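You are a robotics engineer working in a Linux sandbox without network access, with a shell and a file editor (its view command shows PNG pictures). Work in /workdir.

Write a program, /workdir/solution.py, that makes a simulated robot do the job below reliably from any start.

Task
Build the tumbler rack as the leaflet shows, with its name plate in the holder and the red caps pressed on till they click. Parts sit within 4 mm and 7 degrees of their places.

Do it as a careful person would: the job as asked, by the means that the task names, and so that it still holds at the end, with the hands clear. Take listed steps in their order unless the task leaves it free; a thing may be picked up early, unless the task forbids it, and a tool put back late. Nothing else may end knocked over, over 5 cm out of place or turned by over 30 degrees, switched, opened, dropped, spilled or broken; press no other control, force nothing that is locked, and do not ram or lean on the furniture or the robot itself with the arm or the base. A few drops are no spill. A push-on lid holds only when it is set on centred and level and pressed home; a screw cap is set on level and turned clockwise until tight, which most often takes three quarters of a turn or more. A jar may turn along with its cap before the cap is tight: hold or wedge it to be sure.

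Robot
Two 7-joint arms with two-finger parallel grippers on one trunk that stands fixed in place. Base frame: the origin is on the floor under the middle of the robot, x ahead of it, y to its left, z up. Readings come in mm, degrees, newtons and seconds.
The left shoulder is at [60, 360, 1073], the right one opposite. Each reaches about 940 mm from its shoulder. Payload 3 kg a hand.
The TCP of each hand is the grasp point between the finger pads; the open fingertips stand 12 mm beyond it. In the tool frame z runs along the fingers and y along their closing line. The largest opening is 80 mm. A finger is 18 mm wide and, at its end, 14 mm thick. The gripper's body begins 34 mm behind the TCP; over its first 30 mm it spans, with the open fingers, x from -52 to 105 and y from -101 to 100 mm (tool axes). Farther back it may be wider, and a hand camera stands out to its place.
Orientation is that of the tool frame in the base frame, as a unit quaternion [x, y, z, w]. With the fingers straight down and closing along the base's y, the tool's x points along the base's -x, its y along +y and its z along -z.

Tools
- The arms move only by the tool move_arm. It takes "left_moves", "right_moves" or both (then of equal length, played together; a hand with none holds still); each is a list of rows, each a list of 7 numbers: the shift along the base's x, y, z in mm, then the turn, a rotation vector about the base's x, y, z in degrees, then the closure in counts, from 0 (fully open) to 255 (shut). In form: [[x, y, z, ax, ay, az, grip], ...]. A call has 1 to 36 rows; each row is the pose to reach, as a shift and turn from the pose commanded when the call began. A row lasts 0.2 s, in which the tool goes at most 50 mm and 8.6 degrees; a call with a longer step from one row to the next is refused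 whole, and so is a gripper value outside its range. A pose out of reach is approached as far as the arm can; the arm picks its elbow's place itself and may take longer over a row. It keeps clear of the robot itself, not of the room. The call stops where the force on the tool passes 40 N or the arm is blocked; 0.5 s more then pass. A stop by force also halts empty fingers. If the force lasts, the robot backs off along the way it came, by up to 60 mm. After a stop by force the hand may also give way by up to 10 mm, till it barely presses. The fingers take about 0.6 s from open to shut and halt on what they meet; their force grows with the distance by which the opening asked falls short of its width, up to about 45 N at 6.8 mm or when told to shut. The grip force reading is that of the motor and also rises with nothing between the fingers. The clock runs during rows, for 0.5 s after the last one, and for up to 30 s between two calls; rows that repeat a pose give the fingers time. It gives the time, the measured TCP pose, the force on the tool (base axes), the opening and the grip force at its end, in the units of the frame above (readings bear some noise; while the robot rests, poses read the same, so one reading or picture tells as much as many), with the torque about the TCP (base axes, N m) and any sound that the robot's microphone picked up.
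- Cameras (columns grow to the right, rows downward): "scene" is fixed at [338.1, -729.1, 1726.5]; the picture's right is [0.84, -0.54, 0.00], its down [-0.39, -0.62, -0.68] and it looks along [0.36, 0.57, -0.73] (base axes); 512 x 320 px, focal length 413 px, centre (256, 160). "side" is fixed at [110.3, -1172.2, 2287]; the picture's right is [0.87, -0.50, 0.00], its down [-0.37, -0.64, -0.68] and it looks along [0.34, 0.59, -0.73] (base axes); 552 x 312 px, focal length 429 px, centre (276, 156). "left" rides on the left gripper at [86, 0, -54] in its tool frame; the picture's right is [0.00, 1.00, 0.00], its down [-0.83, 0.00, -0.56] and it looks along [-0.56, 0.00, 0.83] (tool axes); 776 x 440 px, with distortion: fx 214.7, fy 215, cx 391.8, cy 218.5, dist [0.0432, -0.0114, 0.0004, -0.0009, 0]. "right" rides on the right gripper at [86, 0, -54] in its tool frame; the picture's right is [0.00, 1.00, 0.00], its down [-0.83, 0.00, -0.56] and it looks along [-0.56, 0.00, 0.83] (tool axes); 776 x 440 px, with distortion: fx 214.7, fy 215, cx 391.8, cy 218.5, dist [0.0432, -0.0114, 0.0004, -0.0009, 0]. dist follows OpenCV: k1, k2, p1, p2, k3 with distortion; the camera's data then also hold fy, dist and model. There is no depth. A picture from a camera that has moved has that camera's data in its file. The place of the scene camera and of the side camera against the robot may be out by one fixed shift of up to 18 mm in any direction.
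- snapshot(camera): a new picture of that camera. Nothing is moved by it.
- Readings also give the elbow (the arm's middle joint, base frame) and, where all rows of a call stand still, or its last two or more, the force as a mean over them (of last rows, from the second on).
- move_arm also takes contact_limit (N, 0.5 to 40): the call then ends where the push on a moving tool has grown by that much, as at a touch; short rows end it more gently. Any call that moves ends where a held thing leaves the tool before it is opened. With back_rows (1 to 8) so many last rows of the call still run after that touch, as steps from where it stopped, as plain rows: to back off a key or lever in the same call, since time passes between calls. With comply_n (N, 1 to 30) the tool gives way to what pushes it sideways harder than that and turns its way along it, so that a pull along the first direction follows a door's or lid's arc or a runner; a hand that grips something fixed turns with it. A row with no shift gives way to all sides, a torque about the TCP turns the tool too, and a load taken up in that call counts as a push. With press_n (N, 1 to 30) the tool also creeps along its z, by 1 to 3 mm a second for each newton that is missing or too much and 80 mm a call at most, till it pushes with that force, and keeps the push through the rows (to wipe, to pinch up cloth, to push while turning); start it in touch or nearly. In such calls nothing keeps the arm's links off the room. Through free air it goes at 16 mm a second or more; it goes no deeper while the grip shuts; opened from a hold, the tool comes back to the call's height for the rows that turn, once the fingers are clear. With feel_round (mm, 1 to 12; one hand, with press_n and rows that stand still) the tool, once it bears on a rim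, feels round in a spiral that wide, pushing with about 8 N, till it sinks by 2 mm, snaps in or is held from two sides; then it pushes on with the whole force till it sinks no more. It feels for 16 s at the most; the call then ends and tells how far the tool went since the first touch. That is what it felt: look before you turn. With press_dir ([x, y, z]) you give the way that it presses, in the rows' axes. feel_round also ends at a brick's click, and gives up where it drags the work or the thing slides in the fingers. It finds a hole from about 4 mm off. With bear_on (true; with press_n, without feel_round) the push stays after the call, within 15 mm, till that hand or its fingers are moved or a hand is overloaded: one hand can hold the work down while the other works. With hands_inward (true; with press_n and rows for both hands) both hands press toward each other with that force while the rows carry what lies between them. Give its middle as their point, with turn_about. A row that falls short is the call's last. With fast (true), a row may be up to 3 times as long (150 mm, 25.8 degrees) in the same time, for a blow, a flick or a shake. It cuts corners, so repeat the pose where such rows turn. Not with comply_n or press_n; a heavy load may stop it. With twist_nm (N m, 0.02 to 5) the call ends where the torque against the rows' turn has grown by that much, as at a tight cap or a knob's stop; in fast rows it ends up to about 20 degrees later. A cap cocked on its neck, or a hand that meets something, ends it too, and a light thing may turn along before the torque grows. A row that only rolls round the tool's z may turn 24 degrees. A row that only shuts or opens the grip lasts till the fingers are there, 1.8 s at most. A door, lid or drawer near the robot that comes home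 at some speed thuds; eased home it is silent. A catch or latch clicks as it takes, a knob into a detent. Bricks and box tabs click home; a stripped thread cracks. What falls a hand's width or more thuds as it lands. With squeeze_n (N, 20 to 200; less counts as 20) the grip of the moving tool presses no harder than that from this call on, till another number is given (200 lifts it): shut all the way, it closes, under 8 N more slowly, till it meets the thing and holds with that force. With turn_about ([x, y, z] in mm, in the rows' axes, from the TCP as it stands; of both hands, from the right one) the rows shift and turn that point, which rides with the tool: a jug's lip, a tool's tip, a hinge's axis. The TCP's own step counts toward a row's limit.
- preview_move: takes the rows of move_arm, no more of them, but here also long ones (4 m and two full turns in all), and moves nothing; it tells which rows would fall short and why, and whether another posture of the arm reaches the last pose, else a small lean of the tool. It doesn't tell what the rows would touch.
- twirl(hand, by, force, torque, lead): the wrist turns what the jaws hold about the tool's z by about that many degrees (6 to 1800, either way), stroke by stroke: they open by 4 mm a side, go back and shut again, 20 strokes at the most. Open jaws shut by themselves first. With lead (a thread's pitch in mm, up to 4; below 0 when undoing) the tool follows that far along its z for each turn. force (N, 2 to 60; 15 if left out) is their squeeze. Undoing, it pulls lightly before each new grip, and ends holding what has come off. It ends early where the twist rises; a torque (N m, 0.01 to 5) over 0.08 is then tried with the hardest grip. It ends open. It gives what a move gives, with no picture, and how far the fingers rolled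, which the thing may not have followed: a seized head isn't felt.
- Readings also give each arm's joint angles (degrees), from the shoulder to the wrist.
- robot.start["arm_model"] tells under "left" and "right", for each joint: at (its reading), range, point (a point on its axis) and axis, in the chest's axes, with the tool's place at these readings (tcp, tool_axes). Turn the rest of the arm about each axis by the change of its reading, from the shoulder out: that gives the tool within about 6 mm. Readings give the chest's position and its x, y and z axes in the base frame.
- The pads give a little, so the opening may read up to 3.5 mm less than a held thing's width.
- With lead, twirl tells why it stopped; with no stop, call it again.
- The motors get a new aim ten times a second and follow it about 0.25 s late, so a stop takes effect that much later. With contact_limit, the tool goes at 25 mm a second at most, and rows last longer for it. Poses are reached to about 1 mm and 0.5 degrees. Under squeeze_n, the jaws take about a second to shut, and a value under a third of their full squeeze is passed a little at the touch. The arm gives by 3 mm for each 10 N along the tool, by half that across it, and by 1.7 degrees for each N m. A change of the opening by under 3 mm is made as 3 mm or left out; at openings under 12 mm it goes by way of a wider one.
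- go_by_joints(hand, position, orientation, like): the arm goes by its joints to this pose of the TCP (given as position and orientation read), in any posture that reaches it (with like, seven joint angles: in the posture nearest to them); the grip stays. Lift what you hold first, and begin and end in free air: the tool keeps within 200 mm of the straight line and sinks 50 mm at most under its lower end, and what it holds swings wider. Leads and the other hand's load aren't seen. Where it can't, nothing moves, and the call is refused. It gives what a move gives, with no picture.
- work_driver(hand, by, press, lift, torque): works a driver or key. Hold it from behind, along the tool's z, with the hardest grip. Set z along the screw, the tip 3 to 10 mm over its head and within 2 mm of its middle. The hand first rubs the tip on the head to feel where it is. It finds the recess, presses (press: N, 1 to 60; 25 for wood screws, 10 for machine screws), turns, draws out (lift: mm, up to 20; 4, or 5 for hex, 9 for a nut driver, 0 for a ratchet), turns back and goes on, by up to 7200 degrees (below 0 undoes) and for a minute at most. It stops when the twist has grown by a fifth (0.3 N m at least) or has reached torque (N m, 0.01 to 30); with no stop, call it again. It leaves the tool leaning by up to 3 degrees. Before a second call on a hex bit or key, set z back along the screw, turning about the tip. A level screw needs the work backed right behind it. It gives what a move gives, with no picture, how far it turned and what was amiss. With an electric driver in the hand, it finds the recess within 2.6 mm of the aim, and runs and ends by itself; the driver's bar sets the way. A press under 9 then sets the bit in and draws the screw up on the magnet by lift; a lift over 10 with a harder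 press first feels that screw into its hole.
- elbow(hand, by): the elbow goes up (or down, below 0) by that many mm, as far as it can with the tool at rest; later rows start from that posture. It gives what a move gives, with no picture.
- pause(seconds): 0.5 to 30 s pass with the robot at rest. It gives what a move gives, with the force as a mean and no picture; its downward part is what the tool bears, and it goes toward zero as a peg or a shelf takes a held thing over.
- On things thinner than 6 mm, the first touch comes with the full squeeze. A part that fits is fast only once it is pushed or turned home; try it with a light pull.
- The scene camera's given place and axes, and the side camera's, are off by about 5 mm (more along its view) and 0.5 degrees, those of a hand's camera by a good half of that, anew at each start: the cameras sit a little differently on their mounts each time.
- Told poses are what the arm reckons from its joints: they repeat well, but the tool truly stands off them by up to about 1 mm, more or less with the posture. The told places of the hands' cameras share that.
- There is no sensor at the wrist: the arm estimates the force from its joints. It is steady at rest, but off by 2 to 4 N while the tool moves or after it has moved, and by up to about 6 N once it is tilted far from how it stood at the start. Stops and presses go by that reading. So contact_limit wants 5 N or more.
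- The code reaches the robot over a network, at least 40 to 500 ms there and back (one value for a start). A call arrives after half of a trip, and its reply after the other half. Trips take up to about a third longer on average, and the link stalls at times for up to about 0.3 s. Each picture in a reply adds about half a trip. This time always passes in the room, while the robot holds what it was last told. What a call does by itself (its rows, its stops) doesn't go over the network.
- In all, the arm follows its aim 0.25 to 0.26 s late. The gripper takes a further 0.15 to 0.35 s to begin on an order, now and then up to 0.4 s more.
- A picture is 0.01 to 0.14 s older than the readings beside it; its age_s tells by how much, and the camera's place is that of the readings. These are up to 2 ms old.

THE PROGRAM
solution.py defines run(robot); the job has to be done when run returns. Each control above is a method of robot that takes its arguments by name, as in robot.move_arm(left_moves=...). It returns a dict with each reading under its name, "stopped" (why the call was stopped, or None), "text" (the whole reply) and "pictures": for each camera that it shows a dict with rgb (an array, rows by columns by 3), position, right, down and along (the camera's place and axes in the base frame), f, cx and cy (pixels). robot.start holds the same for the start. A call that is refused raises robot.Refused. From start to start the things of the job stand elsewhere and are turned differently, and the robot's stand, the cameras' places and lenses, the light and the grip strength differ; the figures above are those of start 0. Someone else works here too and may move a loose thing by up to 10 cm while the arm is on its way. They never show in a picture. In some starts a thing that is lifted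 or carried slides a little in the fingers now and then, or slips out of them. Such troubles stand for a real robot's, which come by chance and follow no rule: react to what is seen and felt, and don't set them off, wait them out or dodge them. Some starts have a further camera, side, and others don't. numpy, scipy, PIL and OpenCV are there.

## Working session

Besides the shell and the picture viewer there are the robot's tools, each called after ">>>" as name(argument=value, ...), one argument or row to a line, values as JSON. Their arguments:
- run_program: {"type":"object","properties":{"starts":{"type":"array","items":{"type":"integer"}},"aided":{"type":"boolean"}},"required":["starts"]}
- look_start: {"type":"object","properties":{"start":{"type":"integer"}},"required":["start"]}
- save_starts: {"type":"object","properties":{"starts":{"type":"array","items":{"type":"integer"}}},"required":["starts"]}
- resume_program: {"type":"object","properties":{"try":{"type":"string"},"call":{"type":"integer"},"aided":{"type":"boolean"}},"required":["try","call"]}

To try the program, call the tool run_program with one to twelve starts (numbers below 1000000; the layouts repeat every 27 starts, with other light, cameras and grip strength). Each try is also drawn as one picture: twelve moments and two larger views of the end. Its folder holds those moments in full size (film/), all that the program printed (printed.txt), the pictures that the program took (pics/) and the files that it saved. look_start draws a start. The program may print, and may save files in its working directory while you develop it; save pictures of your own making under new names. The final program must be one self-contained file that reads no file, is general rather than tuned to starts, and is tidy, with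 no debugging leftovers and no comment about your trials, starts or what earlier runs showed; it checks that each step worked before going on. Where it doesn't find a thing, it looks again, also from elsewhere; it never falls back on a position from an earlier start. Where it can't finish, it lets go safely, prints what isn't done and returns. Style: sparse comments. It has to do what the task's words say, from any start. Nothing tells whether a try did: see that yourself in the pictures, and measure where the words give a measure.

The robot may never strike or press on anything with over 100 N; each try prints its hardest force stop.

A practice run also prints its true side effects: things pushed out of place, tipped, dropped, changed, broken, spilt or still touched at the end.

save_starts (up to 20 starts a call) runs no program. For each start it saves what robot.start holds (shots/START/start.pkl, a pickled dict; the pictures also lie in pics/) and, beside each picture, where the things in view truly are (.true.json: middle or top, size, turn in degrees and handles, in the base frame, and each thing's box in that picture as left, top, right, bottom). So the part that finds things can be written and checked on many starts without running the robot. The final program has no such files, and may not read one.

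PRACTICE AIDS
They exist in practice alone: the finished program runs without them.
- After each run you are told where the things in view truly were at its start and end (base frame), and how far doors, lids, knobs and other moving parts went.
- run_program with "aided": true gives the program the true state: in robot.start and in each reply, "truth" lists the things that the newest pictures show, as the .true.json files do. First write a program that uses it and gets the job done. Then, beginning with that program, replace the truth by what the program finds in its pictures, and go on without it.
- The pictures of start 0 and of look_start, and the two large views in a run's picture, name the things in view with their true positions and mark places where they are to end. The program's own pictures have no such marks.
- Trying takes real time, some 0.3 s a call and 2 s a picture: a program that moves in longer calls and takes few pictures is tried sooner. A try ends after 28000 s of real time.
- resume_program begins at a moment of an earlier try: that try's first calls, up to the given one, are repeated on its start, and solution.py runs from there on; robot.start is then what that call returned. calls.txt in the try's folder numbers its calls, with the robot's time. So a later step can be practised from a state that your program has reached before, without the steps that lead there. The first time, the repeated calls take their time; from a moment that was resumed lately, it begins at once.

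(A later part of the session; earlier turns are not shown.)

>>> run_program(
  starts=[0,4,11,13,16,17,18,19,21,23,24,9],
)

```text
start 0: the program ran to its end; ended at 8 s after 8 calls; force stops 0; side effects: none; picture: runs/007_start0/film.png
truly, at the start (base frame, mm): rack floor middle [771.0, 38.0, 752.0], turned -89.0 degrees; corner post middle [865.0, -192.0, 803.0], turned -90.0 degrees; corner post middle [939.0, -353.0, 793.0], turned 128.0 degrees; corner post middle [811.0, -307.0, 801.0], turned 106.0 degrees; corner post middle [874.0, -446.0, 791.0], turned 1.0 degrees; rack wall middle [791.0, 448.0, 788.0], turned -4.0 degrees; rack wall middle [789.0, 417.0, 788.0], turned -4.0 degrees; rack wall middle [787.0, 386.0, 788.0], turned -4.0 degrees; rack wall middle [785.0, 355.0, 788.0], turned -4.0 degrees; lower divider middle [783.0, 324.0, 787.0], turned -4.0 degrees; upper divider middle [780.0, 263.0, 787.0], turned -4.0 degrees; lower divider middle [782.0, 294.0, 787.0], turned -4.0 degrees; upper divider middle [778.0, 232.0, 787.0], turned -4.0 degrees; name plate middle [685.0, -285.0, 773.0], turned -90.0 degrees; post cap middle [775.0, -192.0, 755.0], turned -90.0 degrees; post cap middle [775.0, -254.0, 755.0], turned -90.0 degrees
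truly, at the end (base frame, mm): rack floor middle [771.0, 38.0, 752.0], turned -89.0 degrees; corner post middle [865.0, -192.0, 803.0], turned -90.0 degrees; corner post middle [939.0, -353.0, 793.0], turned 128.0 degrees; corner post middle [811.0, -307.0, 801.0], turned 106.0 degrees; corner post middle [874.0, -446.0, 791.0], turned 1.0 degrees; rack wall middle [791.0, 448.0, 788.0], turned -4.0 degrees; rack wall middle [789.0, 417.0, 788.0], turned -4.0 degrees; rack wall middle [787.0, 386.0, 788.0], turned -4.0 degrees; rack wall middle [785.0, 355.0, 788.0], turned -4.0 degrees; lower divider middle [783.0, 324.0, 787.0], turned -4.0 degrees; upper divider middle [780.0, 263.0, 787.0], turned -4.0 degrees; lower divider middle [782.0, 294.0, 787.0], turned -4.0 degrees; upper divider middle [778.0, 232.0, 787.0], turned -4.0 degrees; name plate middle [685.0, -285.0, 773.0], turned -90.0 degrees; post cap middle [775.0, -192.0, 755.0], turned -90.0 degrees; post cap middle [775.0, -254.0, 755.0], turned -90.0 degrees
      t3 r 13 [ 620. -170.  985.] [ 0. -0. 20.] err [ 0.   0.4 -0.2 -0.   0.  -0.1] F [ 1.5 -1.1 -1.7] gap 80.1 q [-14  15  35 115 -11  53   6]  
      t3 l 13 [620. 170. 985.] [ -0.  -0. -20.] err [-0.7 -0.1  0.   0.   0.1 -0.1] F [0.6 0.7 1.2] gap 80.1 q [ 10  13  10 115  -3  52   0]  
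      saved 1 right
      saved 2 left
      t6 r 9 [ 700. -530.  985.] [ 0. -0. 40.] err [ 0.6  0.4  0.9  0.3 -0.   0.4] F [ 1.7  0.2 -1.8] gap 80.1 q [-36  26  25  97 -12  59 -48]  
      t6 l 9 [720. 340. 985.] [ 0. -0.  0.] err [ 0.1  0.2  0.1  0.2  0.1 -0.1] F [0.  1.4 1.3] gap 80.1 q [ 1 24  1 98 -1 58  2]  
      saved 3 right
      saved 4 left
      t8 r 6 [ 810. -300.  985.] [-0. -0. -0.] err [-0.2 -0.4 -0.6 -0.2  0.3 -0.2] F [-0.5 -2.4 -0.2] gap 80.1 q [ -7  44  18  67 -14  71  11]  
      saved 5 right
15.885376691818237

start 4: the program ran to its end; ended at 9 s after 8 calls; force stops 0; side effects: none; picture: runs/007_start4/film.png
truly, at the start (base frame, mm): rack floor middle [774.0, 77.0, 752.0], turned -87.0 degrees; corner post middle [842.0, -173.0, 801.0], turned -155.0 degrees; corner post middle [882.0, -391.0, 793.0], turned 93.0 degrees; corner post middle [785.0, -171.0, 801.0], turned -25.0 degrees; corner post middle [842.0, -331.0, 801.0], turned -3.0 degrees; rack wall middle [775.0, 493.0, 788.0], turned 0.0 degrees; rack wall middle [775.0, 462.0, 788.0], turned 0.0 degrees; rack wall middle [775.0, 431.0, 788.0], turned 0.0 degrees; rack wall middle [775.0, 400.0, 788.0], turned 0.0 degrees; lower divider middle [775.0, 369.0, 787.0], turned 0.0 degrees; upper divider middle [775.0, 307.0, 787.0], turned 0.0 degrees; lower divider middle [775.0, 338.0, 787.0], turned 0.0 degrees; upper divider middle [775.0, 276.0, 787.0], turned 0.0 degrees; name plate middle [700.0, -226.0, 773.0], turned -90.0 degrees; post cap middle [819.0, -112.0, 755.0], turned -59.0 degrees; post cap middle [928.0, -298.0, 755.0], turned 167.0 degrees
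truly, at the end (base frame, mm): rack floor middle [774.0, 77.0, 752.0], turned -87.0 degrees; corner post middle [842.0, -173.0, 801.0], turned -155.0 degrees; corner post middle [882.0, -391.0, 793.0], turned 93.0 degrees; corner post middle [785.0, -171.0, 801.0], turned -25.0 degrees; corner post middle [842.0, -331.0, 801.0], turned -3.0 degrees; rack wall middle [775.0, 493.0, 788.0], turned 0.0 degrees; rack wall middle [775.0, 462.0, 788.0], turned 0.0 degrees; rack wall middle [775.0, 431.0, 788.0], turned 0.0 degrees; rack wall middle [775.0, 400.0, 788.0], turned 0.0 degrees; lower divider middle [775.0, 369.0, 787.0], turned 0.0 degrees; upper divider middle [775.0, 307.0, 787.0], turned 0.0 degrees; lower divider middle [775.0, 338.0, 787.0], turned 0.0 degrees; upper divider middle [775.0, 276.0, 787.0], turned 0.0 degrees; name plate middle [700.0, -226.0, 773.0], turned -90.0 degrees; post cap middle [819.0, -112.0, 755.0], turned -59.0 degrees; post cap middle [928.0, -298.0, 755.0], turned 167.0 degrees
      t2 r 3 [ 620. -170.  985.] [ 0. -0. 20.] err [ 0.2  0.   0.3  0.  -0.1 -0.1] F [-0.3 -0.1 -1.2] gap 79.9 q [ 14  13   5 115  -1  52   0]  
      t2 l 3 [620. 170. 985.] [ -0.  -0. -20.] err [-0.4  0.  -0.2  0.1  0.1 -0. ] F [-0.8  0.8  3.5] gap 79.9 q [ 12  13   8 115  -2  52   0]  
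      saved 1 right
      saved 2 left
      t5 r 9 [ 700. -530.  985.] [ 0. -0. 40.] err [ 0.1 -0.1  0.5  0.4  0.2  0.2] F [ 0.2 -1.7 -0.4] gap 79.9 q [-12  25  -4  97   2  58 -57]  
      t5 l 9 [720. 340. 985.] [ 0. -0.  0.] err [-0.9  0.   0.   0.1 -0.2 -0. ] F [-0.5 -1.2  2.2] gap 79.9 q [ 2 24 -1 99  0 57  2]  
      saved 3 right
      saved 4 left
      t8 r 6 [ 810. -300.  985.] [-0. -0. -0.] err [-0.1 -0.4  0.  -0.3 -0.1 -0.2] F [0.1 0.4 2. ] gap 79.9 q [ 8 43 -5 68  3 70  3]  
      saved 5 right
19.000709772109985

start 11: the program ran to its end; ended at 8 s after 8 calls; force stops 0; side effects: none; picture: runs/007_start11/film.png
truly, at the start (base frame, mm): rack floor middle [776.0, 27.0, 752.0], turned 10.0 degrees; corner post middle [865.0, -192.0, 803.0], turned -90.0 degrees; corner post middle [942.0, -339.0, 793.0], turned -175.0 degrees; corner post middle [865.0, -316.0, 803.0], turned -90.0 degrees; corner post middle [865.0, -378.0, 803.0], turned -90.0 degrees; rack wall middle [778.0, 457.0, 788.0], turned -4.0 degrees; rack wall middle [776.0, 426.0, 788.0], turned -4.0 degrees; rack wall middle [774.0, 395.0, 788.0], turned -4.0 degrees; rack wall middle [772.0, 364.0, 788.0], turned -4.0 degrees; lower divider middle [770.0, 334.0, 787.0], turned -4.0 degrees; upper divider middle [766.0, 272.0, 787.0], turned -4.0 degrees; lower divider middle [768.0, 303.0, 787.0], turned -4.0 degrees; upper divider middle [764.0, 241.0, 787.0], turned -4.0 degrees; name plate middle [685.0, -285.0, 773.0], turned -90.0 degrees; post cap middle [794.0, -175.0, 755.0], turned -53.0 degrees; post cap middle [775.0, -254.0, 755.0], turned -90.0 degrees
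truly, at the end (base frame, mm): rack floor middle [776.0, 27.0, 752.0], turned 10.0 degrees; corner post middle [865.0, -192.0, 803.0], turned -90.0 degrees; corner post middle [942.0, -339.0, 793.0], turned -175.0 degrees; corner post middle [865.0, -316.0, 803.0], turned -90.0 degrees; corner post middle [865.0, -378.0, 803.0], turned -90.0 degrees; rack wall middle [778.0, 457.0, 788.0], turned -4.0 degrees; rack wall middle [776.0, 426.0, 788.0], turned -4.0 degrees; rack wall middle [774.0, 395.0, 788.0], turned -4.0 degrees; rack wall middle [772.0, 364.0, 788.0], turned -4.0 degrees; lower divider middle [770.0, 334.0, 787.0], turned -4.0 degrees; upper divider middle [766.0, 272.0, 787.0], turned -4.0 degrees; lower divider middle [768.0, 303.0, 787.0], turned -4.0 degrees; upper divider middle [764.0, 241.0, 787.0], turned -4.0 degrees; name plate middle [685.0, -285.0, 773.0], turned -90.0 degrees; post cap middle [794.0, -175.0, 755.0], turned -53.0 degrees; post cap middle [775.0, -254.0, 755.0], turned -90.0 degrees
      t2 r 4 [ 620. -170.  985.] [ 0. -0. 20.] err [ 0.1  0.1  0.2 -0.1 -0.   0.1] F [ 0.1 -0.4  0.9] gap 80.1 q [ 10  13   9 115  -3  52   1]  
      t2 l 4 [620. 170. 985.] [ -0.  -0. -20.] err [-0.2 -0.2 -0.3 -0.1 -0.1 -0. ] F [-1.9  0.4  0.3] gap 80.1 q [ 10  13   9 115  -2  52   0]  
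      saved 1 right
      saved 2 left
      t5 r 9 [ 700. -530.  985.] [ 0. -0. 40.] err [ 0.2  0.  -0.1  0.4  0.  -0. ] F [-1.2 -0.9  0.4] gap 80.1 q [-15  24   0  98   0  58 -55]  
      t5 l 9 [720. 340. 985.] [ 0. -0.  0.] err [ 0.2  0.4  0.1  0.  -0.3  0.1] F [-2.3 -1.4  0.6] gap 80.1 q [ 1 24  0 99  0 57  2]  
      saved 3 right
      saved 4 left
      t8 r 6 [ 810. -300.  985.] [-0. -0. -0.] err [ 0.5  0.1 -0.1 -0.1  0.2 -0.1] F [-0.1  0.   0.7] gap 80.1 q [ 6 43 -2 67  1 70  4]  
      saved 5 right
20.305379152297974

start 13: the program ran to its end; ended at 8 s after 8 calls; force stops 0; side effects: none; picture: runs/007_start13/film.png
truly, at the start (base frame, mm): rack floor middle [756.0, 23.0, 752.0], turned 82.0 degrees; corner post middle [829.0, -163.0, 801.0], turned -37.0 degrees; corner post middle [829.0, -264.0, 801.0], turned -80.0 degrees; corner post middle [790.0, -432.0, 793.0], turned -178.0 degrees; corner post middle [935.0, -435.0, 793.0], turned 94.0 degrees; rack wall middle [777.0, 441.0, 788.0], turned -2.0 degrees; rack wall middle [775.0, 410.0, 788.0], turned -2.0 degrees; rack wall middle [774.0, 379.0, 788.0], turned -2.0 degrees; rack wall middle [773.0, 348.0, 788.0], turned -2.0 degrees; lower divider middle [772.0, 317.0, 787.0], turned -2.0 degrees; upper divider middle [770.0, 255.0, 787.0], turned -2.0 degrees; lower divider middle [771.0, 286.0, 787.0], turned -2.0 degrees; upper divider middle [769.0, 224.0, 787.0], turned -2.0 degrees; name plate middle [685.0, -285.0, 773.0], turned -90.0 degrees; post cap middle [920.0, -360.0, 755.0], turned -177.0 degrees; post cap middle [775.0, -254.0, 755.0], turned -90.0 degrees
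truly, at the end (base frame, mm): rack floor middle [756.0, 23.0, 752.0], turned 82.0 degrees; corner post middle [829.0, -163.0, 801.0], turned -37.0 degrees; corner post middle [829.0, -264.0, 801.0], turned -80.0 degrees; corner post middle [790.0, -432.0, 793.0], turned -178.0 degrees; corner post middle [935.0, -435.0, 793.0], turned 94.0 degrees; rack wall middle [777.0, 441.0, 788.0], turned -2.0 degrees; rack wall middle [775.0, 410.0, 788.0], turned -2.0 degrees; rack wall middle [774.0, 379.0, 788.0], turned -2.0 degrees; rack wall middle [773.0, 348.0, 788.0], turned -2.0 degrees; lower divider middle [772.0, 317.0, 787.0], turned -2.0 degrees; upper divider middle [770.0, 255.0, 787.0], turned -2.0 degrees; lower divider middle [771.0, 286.0, 787.0], turned -2.0 degrees; upper divider middle [769.0, 224.0, 787.0], turned -2.0 degrees; name plate middle [685.0, -285.0, 773.0], turned -90.0 degrees; post cap middle [920.0, -360.0, 755.0], turned -177.0 degrees; post cap middle [775.0, -254.0, 755.0], turned -90.0 degrees
      t2 r 4 [ 620. -170.  985.] [ 0. -0. 20.] err [ 0.1  0.1  0.  -0.1 -0.   0. ] F [ 0.9  0.  -1.8] gap 80.0 q [  9  13  10 115  -3  52   1]  
      t2 l 4 [620. 170. 985.] [ -0.  -0. -20.] err [ 0.3  0.2 -0.4 -0.1  0.1 -0.2] F [ 2.6 -1.2 -0.2] gap 80.0 q [ 13  13   6 115  -2  52   0]  
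      saved 1 right
      saved 2 left
      t5 r 9 [ 700. -530.  985.] [ 0. -0. 40.] err [-0.1 -0.6  0.  -0.   0.   0.1] F [ 1.   1.4 -0.2] gap 80.0 q [-15  24   0  98   0  58 -55]  
      t5 l 9 [720. 340. 985.] [ 0. -0.  0.] err [ 0.  -0.5  0.6 -0.1  0.1 -0.2] F [ 2.8 -1.9 -0.6] gap 80.0 q [ 3 24 -2 98  1 58  1]  
      saved 3 right
      saved 4 left
      t7 r 6 [ 810. -300.  985.] [-0. -0. -0.] err [ 0.2 -0.2  0.1 -0.1  0.3 -0.2] F [ 0.6 -1.7 -1.6] gap 80.0 q [ 6 43 -2 67  1 70  4]  
      saved 5 right
17.83982539176941

start 16: the program ran to its end; ended at 10 s after 8 calls; force stops 0; side effects: none; picture: runs/007_start16/film.png
truly, at the start (base frame, mm): rack floor middle [771.0, 23.0, 752.0], turned -90.0 degrees; corner post middle [897.0, -439.0, 793.0], turned -80.0 degrees; corner post middle [788.0, -308.0, 801.0], turned -30.0 degrees; corner post middle [954.0, -358.0, 793.0], turned 89.0 degrees; corner post middle [865.0, -378.0, 803.0], turned -90.0 degrees; rack wall middle [775.0, 443.0, 788.0], turned 0.0 degrees; rack wall middle [775.0, 412.0, 788.0], turned 0.0 degrees; rack wall middle [775.0, 381.0, 788.0], turned 0.0 degrees; rack wall middle [775.0, 350.0, 788.0], turned 0.0 degrees; lower divider middle [775.0, 319.0, 787.0], turned 0.0 degrees; upper divider middle [775.0, 257.0, 787.0], turned 0.0 degrees; lower divider middle [775.0, 288.0, 787.0], turned 0.0 degrees; upper divider middle [775.0, 226.0, 787.0], turned 0.0 degrees; name plate middle [685.0, -285.0, 773.0], turned -90.0 degrees; post cap middle [765.0, -428.0, 752.0], turned -85.0 degrees; post cap middle [836.0, -437.0, 747.0], turned 65.0 degrees
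truly, at the end (base frame, mm): rack floor middle [771.0, 23.0, 752.0], turned -90.0 degrees; corner post middle [897.0, -439.0, 793.0], turned -80.0 degrees; corner post middle [788.0, -308.0, 801.0], turned -30.0 degrees; corner post middle [954.0, -358.0, 793.0], turned 89.0 degrees; corner post middle [865.0, -378.0, 803.0], turned -90.0 degrees; rack wall middle [775.0, 443.0, 788.0], turned 0.0 degrees; rack wall middle [775.0, 412.0, 788.0], turned 0.0 degrees; rack wall middle [775.0, 381.0, 788.0], turned 0.0 degrees; rack wall middle [775.0, 350.0, 788.0], turned 0.0 degrees; lower divider middle [775.0, 319.0, 787.0], turned 0.0 degrees; upper divider middle [775.0, 257.0, 787.0], turned 0.0 degrees; lower divider middle [775.0, 288.0, 787.0], turned 0.0 degrees; upper divider middle [775.0, 226.0, 787.0], turned 0.0 degrees; name plate middle [685.0, -285.0, 773.0], turned -90.0 degrees; post cap middle [765.0, -428.0, 752.0], turned -85.0 degrees; post cap middle [836.0, -437.0, 747.0], turned 65.0 degrees
      t2 r 3 [ 620. -170.  985.] [ 0. -0. 20.] err [-0.7 -0.2  0.6  0.2  0.  -0.1] F [ 0.   0.7 -2.8] gap 80.1 q [ 10  13   9 115  -2  52   0]  
      t2 l 3 [620. 170. 985.] [ -0.  -0. -20.] err [-0.6 -0.2  1.   0.1  0.1  0.1] F [-1.8 -0.7 -1.5] gap 80.1 q [ 15  12   4 115  -1  52   0]  
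      saved 1 right
      saved 2 left
      t6 r 9 [ 700. -530.  985.] [ 0. -0. 40.] err [ 0.4  1.1 -0.1 -0.   0.  -0. ] F [-0.5 -0.8 -1. ] gap 80.1 q [-14  24  -1  98   1  58 -55]  
      t6 l 9 [720. 340. 985.] [ 0. -0.  0.] err [-0.3  0.8 -0.1  0.  -0.1 -0.1] F [-1.5 -1.6 -0.9] gap 80.1 q [ 5 24 -4 99  2 57  0]  
      saved 3 right
      saved 4 left
      t10 r 6 [ 810. -300.  985.] [-0. -0. -0.] err [ 0.4  0.2 -0.1 -0.2  0.3 -0.2] F [ 0.3 -0.7 -2. ] gap 80.1 q [ 6 43 -3 67  2 70  4]  
      saved 5 right
19.950934886932373

start 17: the program ran to its end; ended at 11 s after 8 calls; force stops 0; side effects: none; picture: runs/007_start17/film.png
truly, at the start (base frame, mm): rack floor middle [725.0, 34.0, 752.0], turned -4.0 degrees; corner post middle [865.0, -192.0, 803.0], turned -90.0 degrees; corner post middle [947.0, -395.0, 793.0], turned 171.0 degrees; corner post middle [952.0, -323.0, 793.0], turned 86.0 degrees; corner post middle [865.0, -425.0, 793.0], turned 97.0 degrees; rack wall middle [773.0, 449.0, 788.0], turned 1.0 degrees; rack wall middle [773.0, 418.0, 788.0], turned 1.0 degrees; rack wall middle [774.0, 387.0, 788.0], turned 1.0 degrees; rack wall middle [774.0, 356.0, 788.0], turned 1.0 degrees; lower divider middle [775.0, 325.0, 787.0], turned 1.0 degrees; upper divider middle [776.0, 263.0, 787.0], turned 1.0 degrees; lower divider middle [776.0, 294.0, 787.0], turned 1.0 degrees; upper divider middle [777.0, 232.0, 787.0], turned 1.0 degrees; name plate middle [685.0, -285.0, 773.0], turned -90.0 degrees; post cap middle [775.0, -192.0, 755.0], turned -90.0 degrees; post cap middle [775.0, -254.0, 755.0], turned -90.0 degrees
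truly, at the end (base frame, mm): rack floor middle [725.0, 34.0, 752.0], turned -4.0 degrees; corner post middle [865.0, -192.0, 803.0], turned -90.0 degrees; corner post middle [947.0, -395.0, 793.0], turned 171.0 degrees; corner post middle [952.0, -323.0, 793.0], turned 86.0 degrees; corner post middle [865.0, -425.0, 793.0], turned 97.0 degrees; rack wall middle [773.0, 449.0, 788.0], turned 1.0 degrees; rack wall middle [773.0, 418.0, 788.0], turned 1.0 degrees; rack wall middle [774.0, 387.0, 788.0], turned 1.0 degrees; rack wall middle [774.0, 356.0, 788.0], turned 1.0 degrees; lower divider middle [775.0, 325.0, 787.0], turned 1.0 degrees; upper divider middle [776.0, 263.0, 787.0], turned 1.0 degrees; lower divider middle [776.0, 294.0, 787.0], turned 1.0 degrees; upper divider middle [777.0, 232.0, 787.0], turned 1.0 degrees; name plate middle [685.0, -285.0, 773.0], turned -90.0 degrees; post cap middle [775.0, -192.0, 755.0], turned -90.0 degrees; post cap middle [775.0, -254.0, 755.0], turned -90.0 degrees
      t2 r 4 [ 620. -170.  985.] [ 0. -0. 20.] err [-0.2  0.4 -0.2  0.2  0.2 -0.3] F [-1.8 -1.7 -0.3] gap 79.9 q [ 10  13   9 115  -2  52   1]  
      t2 l 4 [620. 170. 985.] [ -0.  -0. -20.] err [-0.2  0.2 -0.1  0.1  0.3 -0.1] F [ 0.5 -0.2 -2. ] gap 79.9 q [ 12  13   7 115  -2  52   0]  
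      saved 1 right
      saved 2 left
      t7 r 9 [ 700. -530.  985.] [ 0. -0. 40.] err [ 0.6  0.6 -0.2 -0.1 -0.3  0.1] F [-1.3 -0.5 -0.5] gap 79.9 q [-14  24   0  98   0  57 -55]  
      t7 l 9 [720. 340. 985.] [ 0. -0.  0.] err [-0.2  0.1  0.1  0.1  0.1 -0.2] F [ 0.3  0.4 -0.6] gap 79.9 q [ 2 24 -1 98  0 58  1]  
      saved 3 right
      saved 4 left
      t10 r 6 [ 810. -300.  985.] [-0. -0. -0.] err [ 0.1  2.  -0.1 -0.1  0.  -0.2] F [-1.2 -1.1 -0.4] gap 79.9 q [ 6 43 -2 67  1 70  4]  
      saved 5 right
17.611725330352783

start 18: the program ran to its end; ended at 7 s after 8 calls; force stops 0; side effects: none; picture: runs/007_start18/film.png
truly, at the start (base frame, mm): rack floor middle [720.0, -19.0, 752.0], turned 78.0 degrees; corner post middle [921.0, -369.0, 801.0], turned 171.0 degrees; corner post middle [820.0, -263.0, 801.0], turned 118.0 degrees; corner post middle [770.0, -213.0, 801.0], turned 22.0 degrees; corner post middle [826.0, -422.0, 801.0], turned 113.0 degrees; rack wall middle [790.0, 413.0, 788.0], turned -5.0 degrees; rack wall middle [787.0, 382.0, 788.0], turned -5.0 degrees; rack wall middle [785.0, 351.0, 788.0], turned -5.0 degrees; rack wall middle [782.0, 320.0, 788.0], turned -5.0 degrees; lower divider middle [779.0, 289.0, 787.0], turned -5.0 degrees; upper divider middle [774.0, 227.0, 787.0], turned -5.0 degrees; lower divider middle [777.0, 258.0, 787.0], turned -5.0 degrees; upper divider middle [771.0, 196.0, 787.0], turned -5.0 degrees; name plate middle [685.0, -335.0, 773.0], turned -90.0 degrees; post cap middle [913.0, -445.0, 755.0], turned -78.0 degrees; post cap middle [782.0, -362.0, 755.0], turned 2.0 degrees
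truly, at the end (base frame, mm): rack floor middle [720.0, -19.0, 752.0], turned 78.0 degrees; corner post middle [921.0, -369.0, 801.0], turned 171.0 degrees; corner post middle [820.0, -263.0, 801.0], turned 118.0 degrees; corner post middle [770.0, -213.0, 801.0], turned 22.0 degrees; corner post middle [826.0, -422.0, 801.0], turned 113.0 degrees; rack wall middle [790.0, 413.0, 788.0], turned -5.0 degrees; rack wall middle [787.0, 382.0, 788.0], turned -5.0 degrees; rack wall middle [785.0, 351.0, 788.0], turned -5.0 degrees; rack wall middle [782.0, 320.0, 788.0], turned -5.0 degrees; lower divider middle [779.0, 289.0, 787.0], turned -5.0 degrees; upper divider middle [774.0, 227.0, 787.0], turned -5.0 degrees; lower divider middle [777.0, 258.0, 787.0], turned -5.0 degrees; upper divider middle [771.0, 196.0, 787.0], turned -5.0 degrees; name plate middle [685.0, -335.0, 773.0], turned -90.0 degrees; post cap middle [913.0, -445.0, 755.0], turned -78.0 degrees; post cap middle [782.0, -362.0, 755.0], turned 2.0 degrees
      t2 r 5 [ 620. -170.  985.] [ 0. -0. 20.] err [-0.4  0.   0.2 -0.2  0.3  0. ] F [0.2 0.4 0.4] gap 80.0 q [ 10  13   9 115  -3  53   0]  
      t2 l 5 [620. 170. 985.] [ -0.  -0. -20.] err [-0.7 -0.3  0.4 -0.2 -0.1 -0. ] F [ 0.8 -0.3 -0.5] gap 80.0 q [ 11  13   8 116  -2  52   0]  
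      saved 1 right
      saved 2 left
      t5 r 9 [ 700. -530.  985.] [ 0. -0. 40.] err [ 0.2  0.   0.1  0.  -0.1  0.1] F [0.2 1.6 0.6] gap 80.0 q [-14  24  -1  98   1  58 -55]  
      t5 l 9 [720. 340. 985.] [ 0. -0.  0.] err [ 0.1  0.7  0.   0.  -0.1 -0.1] F [ 0.4 -1.5 -0.7] gap 80.0 q [ 2 24  0 98  0 57  2]  
      saved 3 right
      saved 4 left
      t7 r 6 [ 810. -300.  985.] [-0. -0. -0.] err [-0.1 -0.7  0.3 -0.5  0.2 -0.2] F [1.  1.  0.2] gap 80.0 q [ 6 43 -2 67  1 70  4]  
      saved 5 right
16.237078189849854

start 19: the program ran to its end; ended at 8 s after 8 calls; force stops 0; side effects: none; picture: runs/007_start19/film.png
truly, at the start (base frame, mm): rack floor middle [776.0, 87.0, 752.0], turned -79.0 degrees; corner post middle [932.0, -281.0, 801.0], turned -13.0 degrees; corner post middle [849.0, -386.0, 793.0], turned 75.0 degrees; corner post middle [837.0, -204.0, 801.0], turned 173.0 degrees; corner post middle [876.0, -335.0, 803.0], turned -91.0 degrees; rack wall middle [769.0, 513.0, 788.0], turned -1.0 degrees; rack wall middle [768.0, 482.0, 788.0], turned -1.0 degrees; rack wall middle [768.0, 451.0, 788.0], turned -1.0 degrees; rack wall middle [768.0, 420.0, 788.0], turned -1.0 degrees; lower divider middle [767.0, 389.0, 787.0], turned -1.0 degrees; upper divider middle [767.0, 327.0, 787.0], turned -1.0 degrees; lower divider middle [767.0, 358.0, 787.0], turned -1.0 degrees; upper divider middle [767.0, 296.0, 787.0], turned -1.0 degrees; name plate middle [698.0, -238.0, 773.0], turned -91.0 degrees; post cap middle [929.0, -365.0, 755.0], turned -71.0 degrees; post cap middle [788.0, -209.0, 755.0], turned -91.0 degrees
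truly, at the end (base frame, mm): rack floor middle [776.0, 87.0, 752.0], turned -79.0 degrees; corner post middle [932.0, -281.0, 801.0], turned -13.0 degrees; corner post middle [849.0, -386.0, 793.0], turned 75.0 degrees; corner post middle [837.0, -204.0, 801.0], turned 173.0 degrees; corner post middle [876.0, -335.0, 803.0], turned -91.0 degrees; rack wall middle [769.0, 513.0, 788.0], turned -1.0 degrees; rack wall middle [768.0, 482.0, 788.0], turned -1.0 degrees; rack wall middle [768.0, 451.0, 788.0], turned -1.0 degrees; rack wall middle [768.0, 420.0, 788.0], turned -1.0 degrees; lower divider middle [767.0, 389.0, 787.0], turned -1.0 degrees; upper divider middle [767.0, 327.0, 787.0], turned -1.0 degrees; lower divider middle [767.0, 358.0, 787.0], turned -1.0 degrees; upper divider middle [767.0, 296.0, 787.0], turned -1.0 degrees; name plate middle [698.0, -238.0, 773.0], turned -91.0 degrees; post cap middle [929.0, -365.0, 755.0], turned -71.0 degrees; post cap middle [788.0, -209.0, 755.0], turned -91.0 degrees
      t2 r 5 [ 620. -170.  985.] [ 0. -0. 20.] err [-0.3  0.7 -0.2 -0.1  0.1  0.3] F [-0.6  0.1 -0.9] gap 79.9 q [ 10  13   9 115  -3  52   0]  
      t2 l 5 [620. 170. 985.] [ -0.  -0. -20.] err [-0.4  1.3  0.1 -0.1  0.  -0. ] F [ 0.8  0.6 -0.4] gap 79.9 q [  8  13  11 115  -3  52   1]  
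      saved 1 right
      saved 2 left
      t5 r 9 [ 700. -530.  985.] [ 0. -0. 40.] err [ 0.1 -0.3 -0.5  0.2  0.2 -0. ] F [-0.9 -0.3 -0.7] gap 79.9 q [-14  24  -1  98   0  58 -55]  
      t5 l 9 [720. 340. 985.] [ 0. -0.  0.] err [-0.6  0.1  0.4  0.  -0.1 -0. ] F [0.9 0.8 0.7] gap 79.9 q [ 0 24  2 99 -1 58  2]  
      saved 3 right
      saved 4 left
      t8 r 6 [ 810. -300.  985.] [-0. -0. -0.] err [ 0.1  2.  -0.1  0.   0.1 -0.2] F [-1.1 -0.8 -0.1] gap 79.9 q [ 6 43 -2 67  1 70  4]  
      saved 5 right
18.354010343551636

start 21: the program ran to its end; ended at 12 s after 8 calls; force stops 0; side effects: none; picture: runs/007_start21/film.png
truly, at the start (base frame, mm): rack floor middle [730.0, 4.0, 752.0], turned 87.0 degrees; corner post middle [937.0, -327.0, 793.0], turned 76.0 degrees; corner post middle [865.0, -254.0, 803.0], turned -90.0 degrees; corner post middle [773.0, -275.0, 801.0], turned 150.0 degrees; corner post middle [853.0, -429.0, 793.0], turned -71.0 degrees; rack wall middle [795.0, 457.0, 788.0], turned -7.0 degrees; rack wall middle [791.0, 426.0, 788.0], turned -7.0 degrees; rack wall middle [788.0, 396.0, 788.0], turned -7.0 degrees; rack wall middle [784.0, 365.0, 788.0], turned -7.0 degrees; lower divider middle [780.0, 334.0, 787.0], turned -7.0 degrees; upper divider middle [772.0, 273.0, 787.0], turned -7.0 degrees; lower divider middle [776.0, 303.0, 787.0], turned -7.0 degrees; upper divider middle [768.0, 242.0, 787.0], turned -7.0 degrees; name plate middle [685.0, -285.0, 773.0], turned -90.0 degrees; post cap middle [809.0, -200.0, 755.0], turned -32.0 degrees; post cap middle [762.0, -422.0, 753.0], turned -20.0 degrees
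truly, at the end (base frame, mm): rack floor middle [730.0, 4.0, 752.0], turned 87.0 degrees; corner post middle [937.0, -327.0, 793.0], turned 76.0 degrees; corner post middle [865.0, -254.0, 803.0], turned -90.0 degrees; corner post middle [773.0, -275.0, 801.0], turned 150.0 degrees; corner post middle [853.0, -429.0, 793.0], turned -71.0 degrees; rack wall middle [795.0, 457.0, 788.0], turned -7.0 degrees; rack wall middle [791.0, 426.0, 788.0], turned -7.0 degrees; rack wall middle [788.0, 396.0, 788.0], turned -7.0 degrees; rack wall middle [784.0, 365.0, 788.0], turned -7.0 degrees; lower divider middle [780.0, 334.0, 787.0], turned -7.0 degrees; upper divider middle [772.0, 273.0, 787.0], turned -7.0 degrees; lower divider middle [776.0, 303.0, 787.0], turned -7.0 degrees; upper divider middle [768.0, 242.0, 787.0], turned -7.0 degrees; name plate middle [685.0, -285.0, 773.0], turned -90.0 degrees; post cap middle [809.0, -200.0, 755.0], turned -32.0 degrees; post cap middle [762.0, -422.0, 753.0], turned -20.0 degrees
      t4 r 14 [ 620. -170.  985.] [ 0. -0. 20.] err [-0.3  0.7 -0.5 -0.   0.2  0.1] F [-0.7 -0.4 -2.8] gap 80.0 q [-11  15  31 115 -10  53   5]  
      t4 l 14 [620. 170. 985.] [ -0.  -0. -20.] err [-0.3  0.6 -0.2 -0.1  0.2 -0. ] F [ 0.5 -2.  -0.8] gap 80.0 q [ 12  13   7 115  -2  52   0]  
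      saved 1 right
      saved 2 left
      t8 r 9 [ 700. -530.  985.] [ 0. -0. 40.] err [ 0.5  0.7  0.2  0.  -0.1 -0. ] F [-0.1 -0.3 -2.7] gap 80.0 q [-34  26  22  98 -11  58 -48]  
      t8 l 9 [720. 340. 985.] [ 0. -0.  0.] err [-0.2 -0.1  0.3 -0.   0.3 -0.1] F [ 0.9 -1.8 -0.9] gap 80.0 q [ 2 24 -1 98  0 58  1]  
      saved 3 right
      saved 4 left
      t12 r 6 [ 810. -300.  985.] [-0. -0. -0.] err [ 0.3  1.7 -0.2  0.   0.  -0.2] F [-0.5 -1.1 -2.2] gap 80.0 q [ -6  44  16  67 -12  70  10]  
      saved 5 right
19.573813676834106

start 23: the program ran to its end; ended at 10 s after 8 calls; force stops 0; side effects: none; picture: runs/007_start23/film.png
truly, at the start (base frame, mm): rack floor middle [776.0, -77.0, 752.0], turned -84.0 degrees; corner post middle [865.0, -292.0, 803.0], turned -90.0 degrees; corner post middle [865.0, -354.0, 803.0], turned -90.0 degrees; corner post middle [920.0, -526.0, 793.0], turned 155.0 degrees; corner post middle [801.0, -536.0, 793.0], turned 136.0 degrees; rack wall middle [781.0, 341.0, 788.0], turned 0.0 degrees; rack wall middle [781.0, 310.0, 788.0], turned 0.0 degrees; rack wall middle [781.0, 279.0, 788.0], turned 0.0 degrees; rack wall middle [781.0, 248.0, 788.0], turned 0.0 degrees; lower divider middle [781.0, 217.0, 787.0], turned 0.0 degrees; upper divider middle [781.0, 155.0, 787.0], turned 0.0 degrees; lower divider middle [781.0, 186.0, 787.0], turned 0.0 degrees; upper divider middle [781.0, 124.0, 787.0], turned 0.0 degrees; name plate middle [685.0, -385.0, 773.0], turned -90.0 degrees; post cap middle [775.0, -292.0, 755.0], turned -90.0 degrees; post cap middle [933.0, -439.0, 753.0], turned 132.0 degrees
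truly, at the end (base frame, mm): rack floor middle [776.0, -77.0, 752.0], turned -84.0 degrees; corner post middle [865.0, -292.0, 803.0], turned -90.0 degrees; corner post middle [865.0, -354.0, 803.0], turned -90.0 degrees; corner post middle [920.0, -526.0, 793.0], turned 155.0 degrees; corner post middle [801.0, -536.0, 793.0], turned 136.0 degrees; rack wall middle [781.0, 341.0, 788.0], turned 0.0 degrees; rack wall middle [781.0, 310.0, 788.0], turned 0.0 degrees; rack wall middle [781.0, 279.0, 788.0], turned 0.0 degrees; rack wall middle [781.0, 248.0, 788.0], turned 0.0 degrees; lower divider middle [781.0, 217.0, 787.0], turned 0.0 degrees; upper divider middle [781.0, 155.0, 787.0], turned 0.0 degrees; lower divider middle [781.0, 186.0, 787.0], turned 0.0 degrees; upper divider middle [781.0, 124.0, 787.0], turned 0.0 degrees; name plate middle [685.0, -385.0, 773.0], turned -90.0 degrees; post cap middle [775.0, -292.0, 755.0], turned -90.0 degrees; post cap middle [933.0, -439.0, 753.0], turned 132.0 degrees
      t4 r 14 [ 620. -170.  985.] [ 0. -0. 20.] err [ 0.3 -1.1  0.8 -0.2  0.2 -0.1] F [ 1.4 -0.2  0.7] gap 80.0 q [-19  16  40 115 -13  54   8]  
      t4 l 14 [620. 170. 985.] [ -0.  -0. -20.] err [ 0.4  0.   0.2 -0.1  0.  -0. ] F [-0.2  0.8 -0.4] gap 80.0 q [ 10  13  10 115  -2  52   0]  
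      saved 1 right
      saved 2 left
      t8 r 9 [ 700. -530.  985.] [ 0. -0. 40.] err [ 0.3  2.   0.   0.1  0.  -0.4] F [ 1.6  0.6 -0.1] gap 80.0 q [-40  27  30  97 -15  59 -45]  
      t8 l 9 [720. 340. 985.] [ 0. -0.  0.] err [-0.4  0.2 -0.4  0.1  0.1 -0. ] F [-0.4  0.   0.4] gap 80.0 q [ 1 24  1 98 -1 58  2]  
      saved 3 right
      saved 4 left
      t10 r 6 [ 810. -300.  985.] [-0. -0. -0.] err [-0.1  0.5 -0.4 -0.1  0.2 -0.2] F [ 0.5 -0.3  1.2] gap 80.0 q [-11  46  24  66 -18  72  13]  
      saved 5 right
19.781679153442383

start 24: the program ran to its end; ended at 6 s after 8 calls; force stops 0; side effects: none; picture: runs/007_start24/film.png
truly, at the start (base frame, mm): rack floor middle [775.0, 25.0, 752.0], turned -90.0 degrees; corner post middle [824.0, -163.0, 801.0], turned 60.0 degrees; corner post middle [923.0, -384.0, 801.0], turned -100.0 degrees; corner post middle [914.0, -442.0, 793.0], turned 57.0 degrees; corner post middle [865.0, -378.0, 803.0], turned -90.0 degrees; rack wall middle [787.0, 447.0, 788.0], turned -5.0 degrees; rack wall middle [785.0, 416.0, 788.0], turned -5.0 degrees; rack wall middle [782.0, 385.0, 788.0], turned -5.0 degrees; rack wall middle [780.0, 354.0, 788.0], turned -5.0 degrees; lower divider middle [777.0, 323.0, 787.0], turned -5.0 degrees; upper divider middle [772.0, 261.0, 787.0], turned -5.0 degrees; lower divider middle [775.0, 292.0, 787.0], turned -5.0 degrees; upper divider middle [770.0, 230.0, 787.0], turned -5.0 degrees; name plate middle [685.0, -285.0, 773.0], turned -90.0 degrees; post cap middle [783.0, -226.0, 755.0], turned 73.0 degrees; post cap middle [921.0, -304.0, 755.0], turned 41.0 degrees
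truly, at the end (base frame, mm): rack floor middle [775.0, 25.0, 752.0], turned -90.0 degrees; corner post middle [824.0, -163.0, 801.0], turned 60.0 degrees; corner post middle [923.0, -384.0, 801.0], turned -100.0 degrees; corner post middle [914.0, -442.0, 793.0], turned 57.0 degrees; corner post middle [865.0, -378.0, 803.0], turned -90.0 degrees; rack wall middle [787.0, 447.0, 788.0], turned -5.0 degrees; rack wall middle [785.0, 416.0, 788.0], turned -5.0 degrees; rack wall middle [782.0, 385.0, 788.0], turned -5.0 degrees; rack wall middle [780.0, 354.0, 788.0], turned -5.0 degrees; lower divider middle [777.0, 323.0, 787.0], turned -5.0 degrees; upper divider middle [772.0, 261.0, 787.0], turned -5.0 degrees; lower divider middle [775.0, 292.0, 787.0], turned -5.0 degrees; upper divider middle [770.0, 230.0, 787.0], turned -5.0 degrees; name plate middle [685.0, -285.0, 773.0], turned -90.0 degrees; post cap middle [783.0, -226.0, 755.0], turned 73.0 degrees; post cap middle [921.0, -304.0, 755.0], turned 41.0 degrees
      t1 r 4 [ 620. -170.  985.] [ 0. -0. 20.] err [ 0.4  0.3  0.1  0.  -0.2  0.2] F [ 0.3 -1.4 -1.2] gap 80.0 q [ 12  13   7 115  -2  52   0]  
      t1 l 4 [620. 170. 985.] [ -0.  -0. -20.] err [-0.2  0.5  0.5  0.   0.1  0.3] F [-0.7  2.2 -1.3] gap 80.0 q [ 11  13   8 115  -2  52   0]  
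      saved 1 right
      saved 2 left
      t4 r 9 [ 700. -530.  985.] [ 0. -0. 40.] err [-0.1 -0.2 -0.4 -0.   0.  -0. ] F [-0.3  0.9  0.6] gap 80.0 q [-13  24  -2  98   1  58 -56]  
      t4 l 9 [720. 340. 985.] [ 0. -0.  0.] err [-0.1  0.4 -0.2 -0.   0.1 -0.2] F [-0.5  0.5  0.3] gap 80.0 q [ 2 24  0 98  0 58  2]  
      saved 3 right
      saved 4 left
      t6 r 6 [ 810. -300.  985.] [-0. -0. -0.] err [-0.2  0.  -0.2 -0.3  0.1 -0.3] F [-1.2 -0.5  0. ] gap 80.0 q [ 7 43 -4 67  2 70  4]  
      saved 5 right
14.146180152893066

start 9: the program ran to its end; ended at 10 s after 8 calls; force stops 0; side effects: none; picture: runs/007_start9/film.png
truly, at the start (base frame, mm): rack floor middle [771.0, 14.0, 752.0], turned -94.0 degrees; corner post middle [872.0, -196.0, 803.0], turned -92.0 degrees; corner post middle [808.0, -353.0, 801.0], turned -104.0 degrees; corner post middle [918.0, -402.0, 801.0], turned 92.0 degrees; corner post middle [864.0, -382.0, 803.0], turned -92.0 degrees; rack wall middle [774.0, 457.0, 788.0], turned -3.0 degrees; rack wall middle [773.0, 426.0, 788.0], turned -3.0 degrees; rack wall middle [771.0, 395.0, 788.0], turned -3.0 degrees; rack wall middle [769.0, 364.0, 788.0], turned -3.0 degrees; lower divider middle [767.0, 333.0, 787.0], turned -3.0 degrees; upper divider middle [764.0, 272.0, 787.0], turned -3.0 degrees; lower divider middle [766.0, 303.0, 787.0], turned -3.0 degrees; upper divider middle [762.0, 241.0, 787.0], turned -3.0 degrees; name plate middle [688.0, -281.0, 773.0], turned -92.0 degrees; post cap middle [768.0, -231.0, 755.0], turned 157.0 degrees; post cap middle [908.0, -323.0, 755.0], turned 87.0 degrees
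truly, at the end (base frame, mm): rack floor middle [771.0, 14.0, 752.0], turned -94.0 degrees; corner post middle [872.0, -196.0, 803.0], turned -92.0 degrees; corner post middle [808.0, -353.0, 801.0], turned -104.0 degrees; corner post middle [918.0, -402.0, 801.0], turned 92.0 degrees; corner post middle [864.0, -382.0, 803.0], turned -92.0 degrees; rack wall middle [774.0, 457.0, 788.0], turned -3.0 degrees; rack wall middle [773.0, 426.0, 788.0], turned -3.0 degrees; rack wall middle [771.0, 395.0, 788.0], turned -3.0 degrees; rack wall middle [769.0, 364.0, 788.0], turned -3.0 degrees; lower divider middle [767.0, 333.0, 787.0], turned -3.0 degrees; upper divider middle [764.0, 272.0, 787.0], turned -3.0 degrees; lower divider middle [766.0, 303.0, 787.0], turned -3.0 degrees; upper divider middle [762.0, 241.0, 787.0], turned -3.0 degrees; name plate middle [688.0, -281.0, 773.0], turned -92.0 degrees; post cap middle [768.0, -231.0, 755.0], turned 157.0 degrees; post cap middle [908.0, -323.0, 755.0], turned 87.0 degrees
      t2 r 4 [ 620. -170.  985.] [ 0. -0. 20.] err [-0.3 -0.7  0.   0.2  0.  -0.1] F [ 0.6 -1.2  0.3] gap 80.1 q [ 12  13   7 115  -2  52   0]  
      t2 l 4 [620. 170. 985.] [ -0.  -0. -20.] err [-0.2 -1.5  0.1 -0.2  0.2  0.2] F [-1.9  2.6  2.1] gap 80.1 q [ 14  13   6 115  -1  52   0]  
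      saved 1 right
      saved 2 left
      t6 r 9 [ 700. -530.  985.] [ 0. -0. 40.] err [ 0.9  1.2  0.4 -0.   0.  -0.1] F [ 0.6 -1.2  0.2] gap 80.1 q [-13  24  -2  98   1  58 -55]  
      t6 l 9 [720. 340. 985.] [ 0. -0.  0.] err [-0.5  0.2 -0.3 -0.   0.2 -0. ] F [-0.6  1.3  2.4] gap 80.1 q [ 4 24 -2 98  1 58  1]  
      saved 3 right
      saved 4 left
      t9 r 6 [ 810. -300.  985.] [-0. -0. -0.] err [-0.9 -1.5  0.1 -0.2  0.   0.1] F [0.1 0.6 0.5] gap 80.1 q [ 7 43 -3 68  2 70  3]  
      saved 5 right
18.44718098640442
```

```bash
cd /workdir; ls runs; ls runs/007_start0; df -h . | tail -1
```

```text
003_start13
004_start3
005_start3
006_start26
006_start3
007_start0
007_start11
007_start13
007_start16
007_start17
007_start18
007_start19
007_start21
007_start23
007_start24
007_start4
007_start9
calls.txt
d001_right.pkl
d002_left.pkl
d003_right.pkl
d004_left.pkl
d005_right.pkl
film
film.png
pics
printed.txt
solution.py
/dev/vda        252G  1.9G   80G   3% /
```

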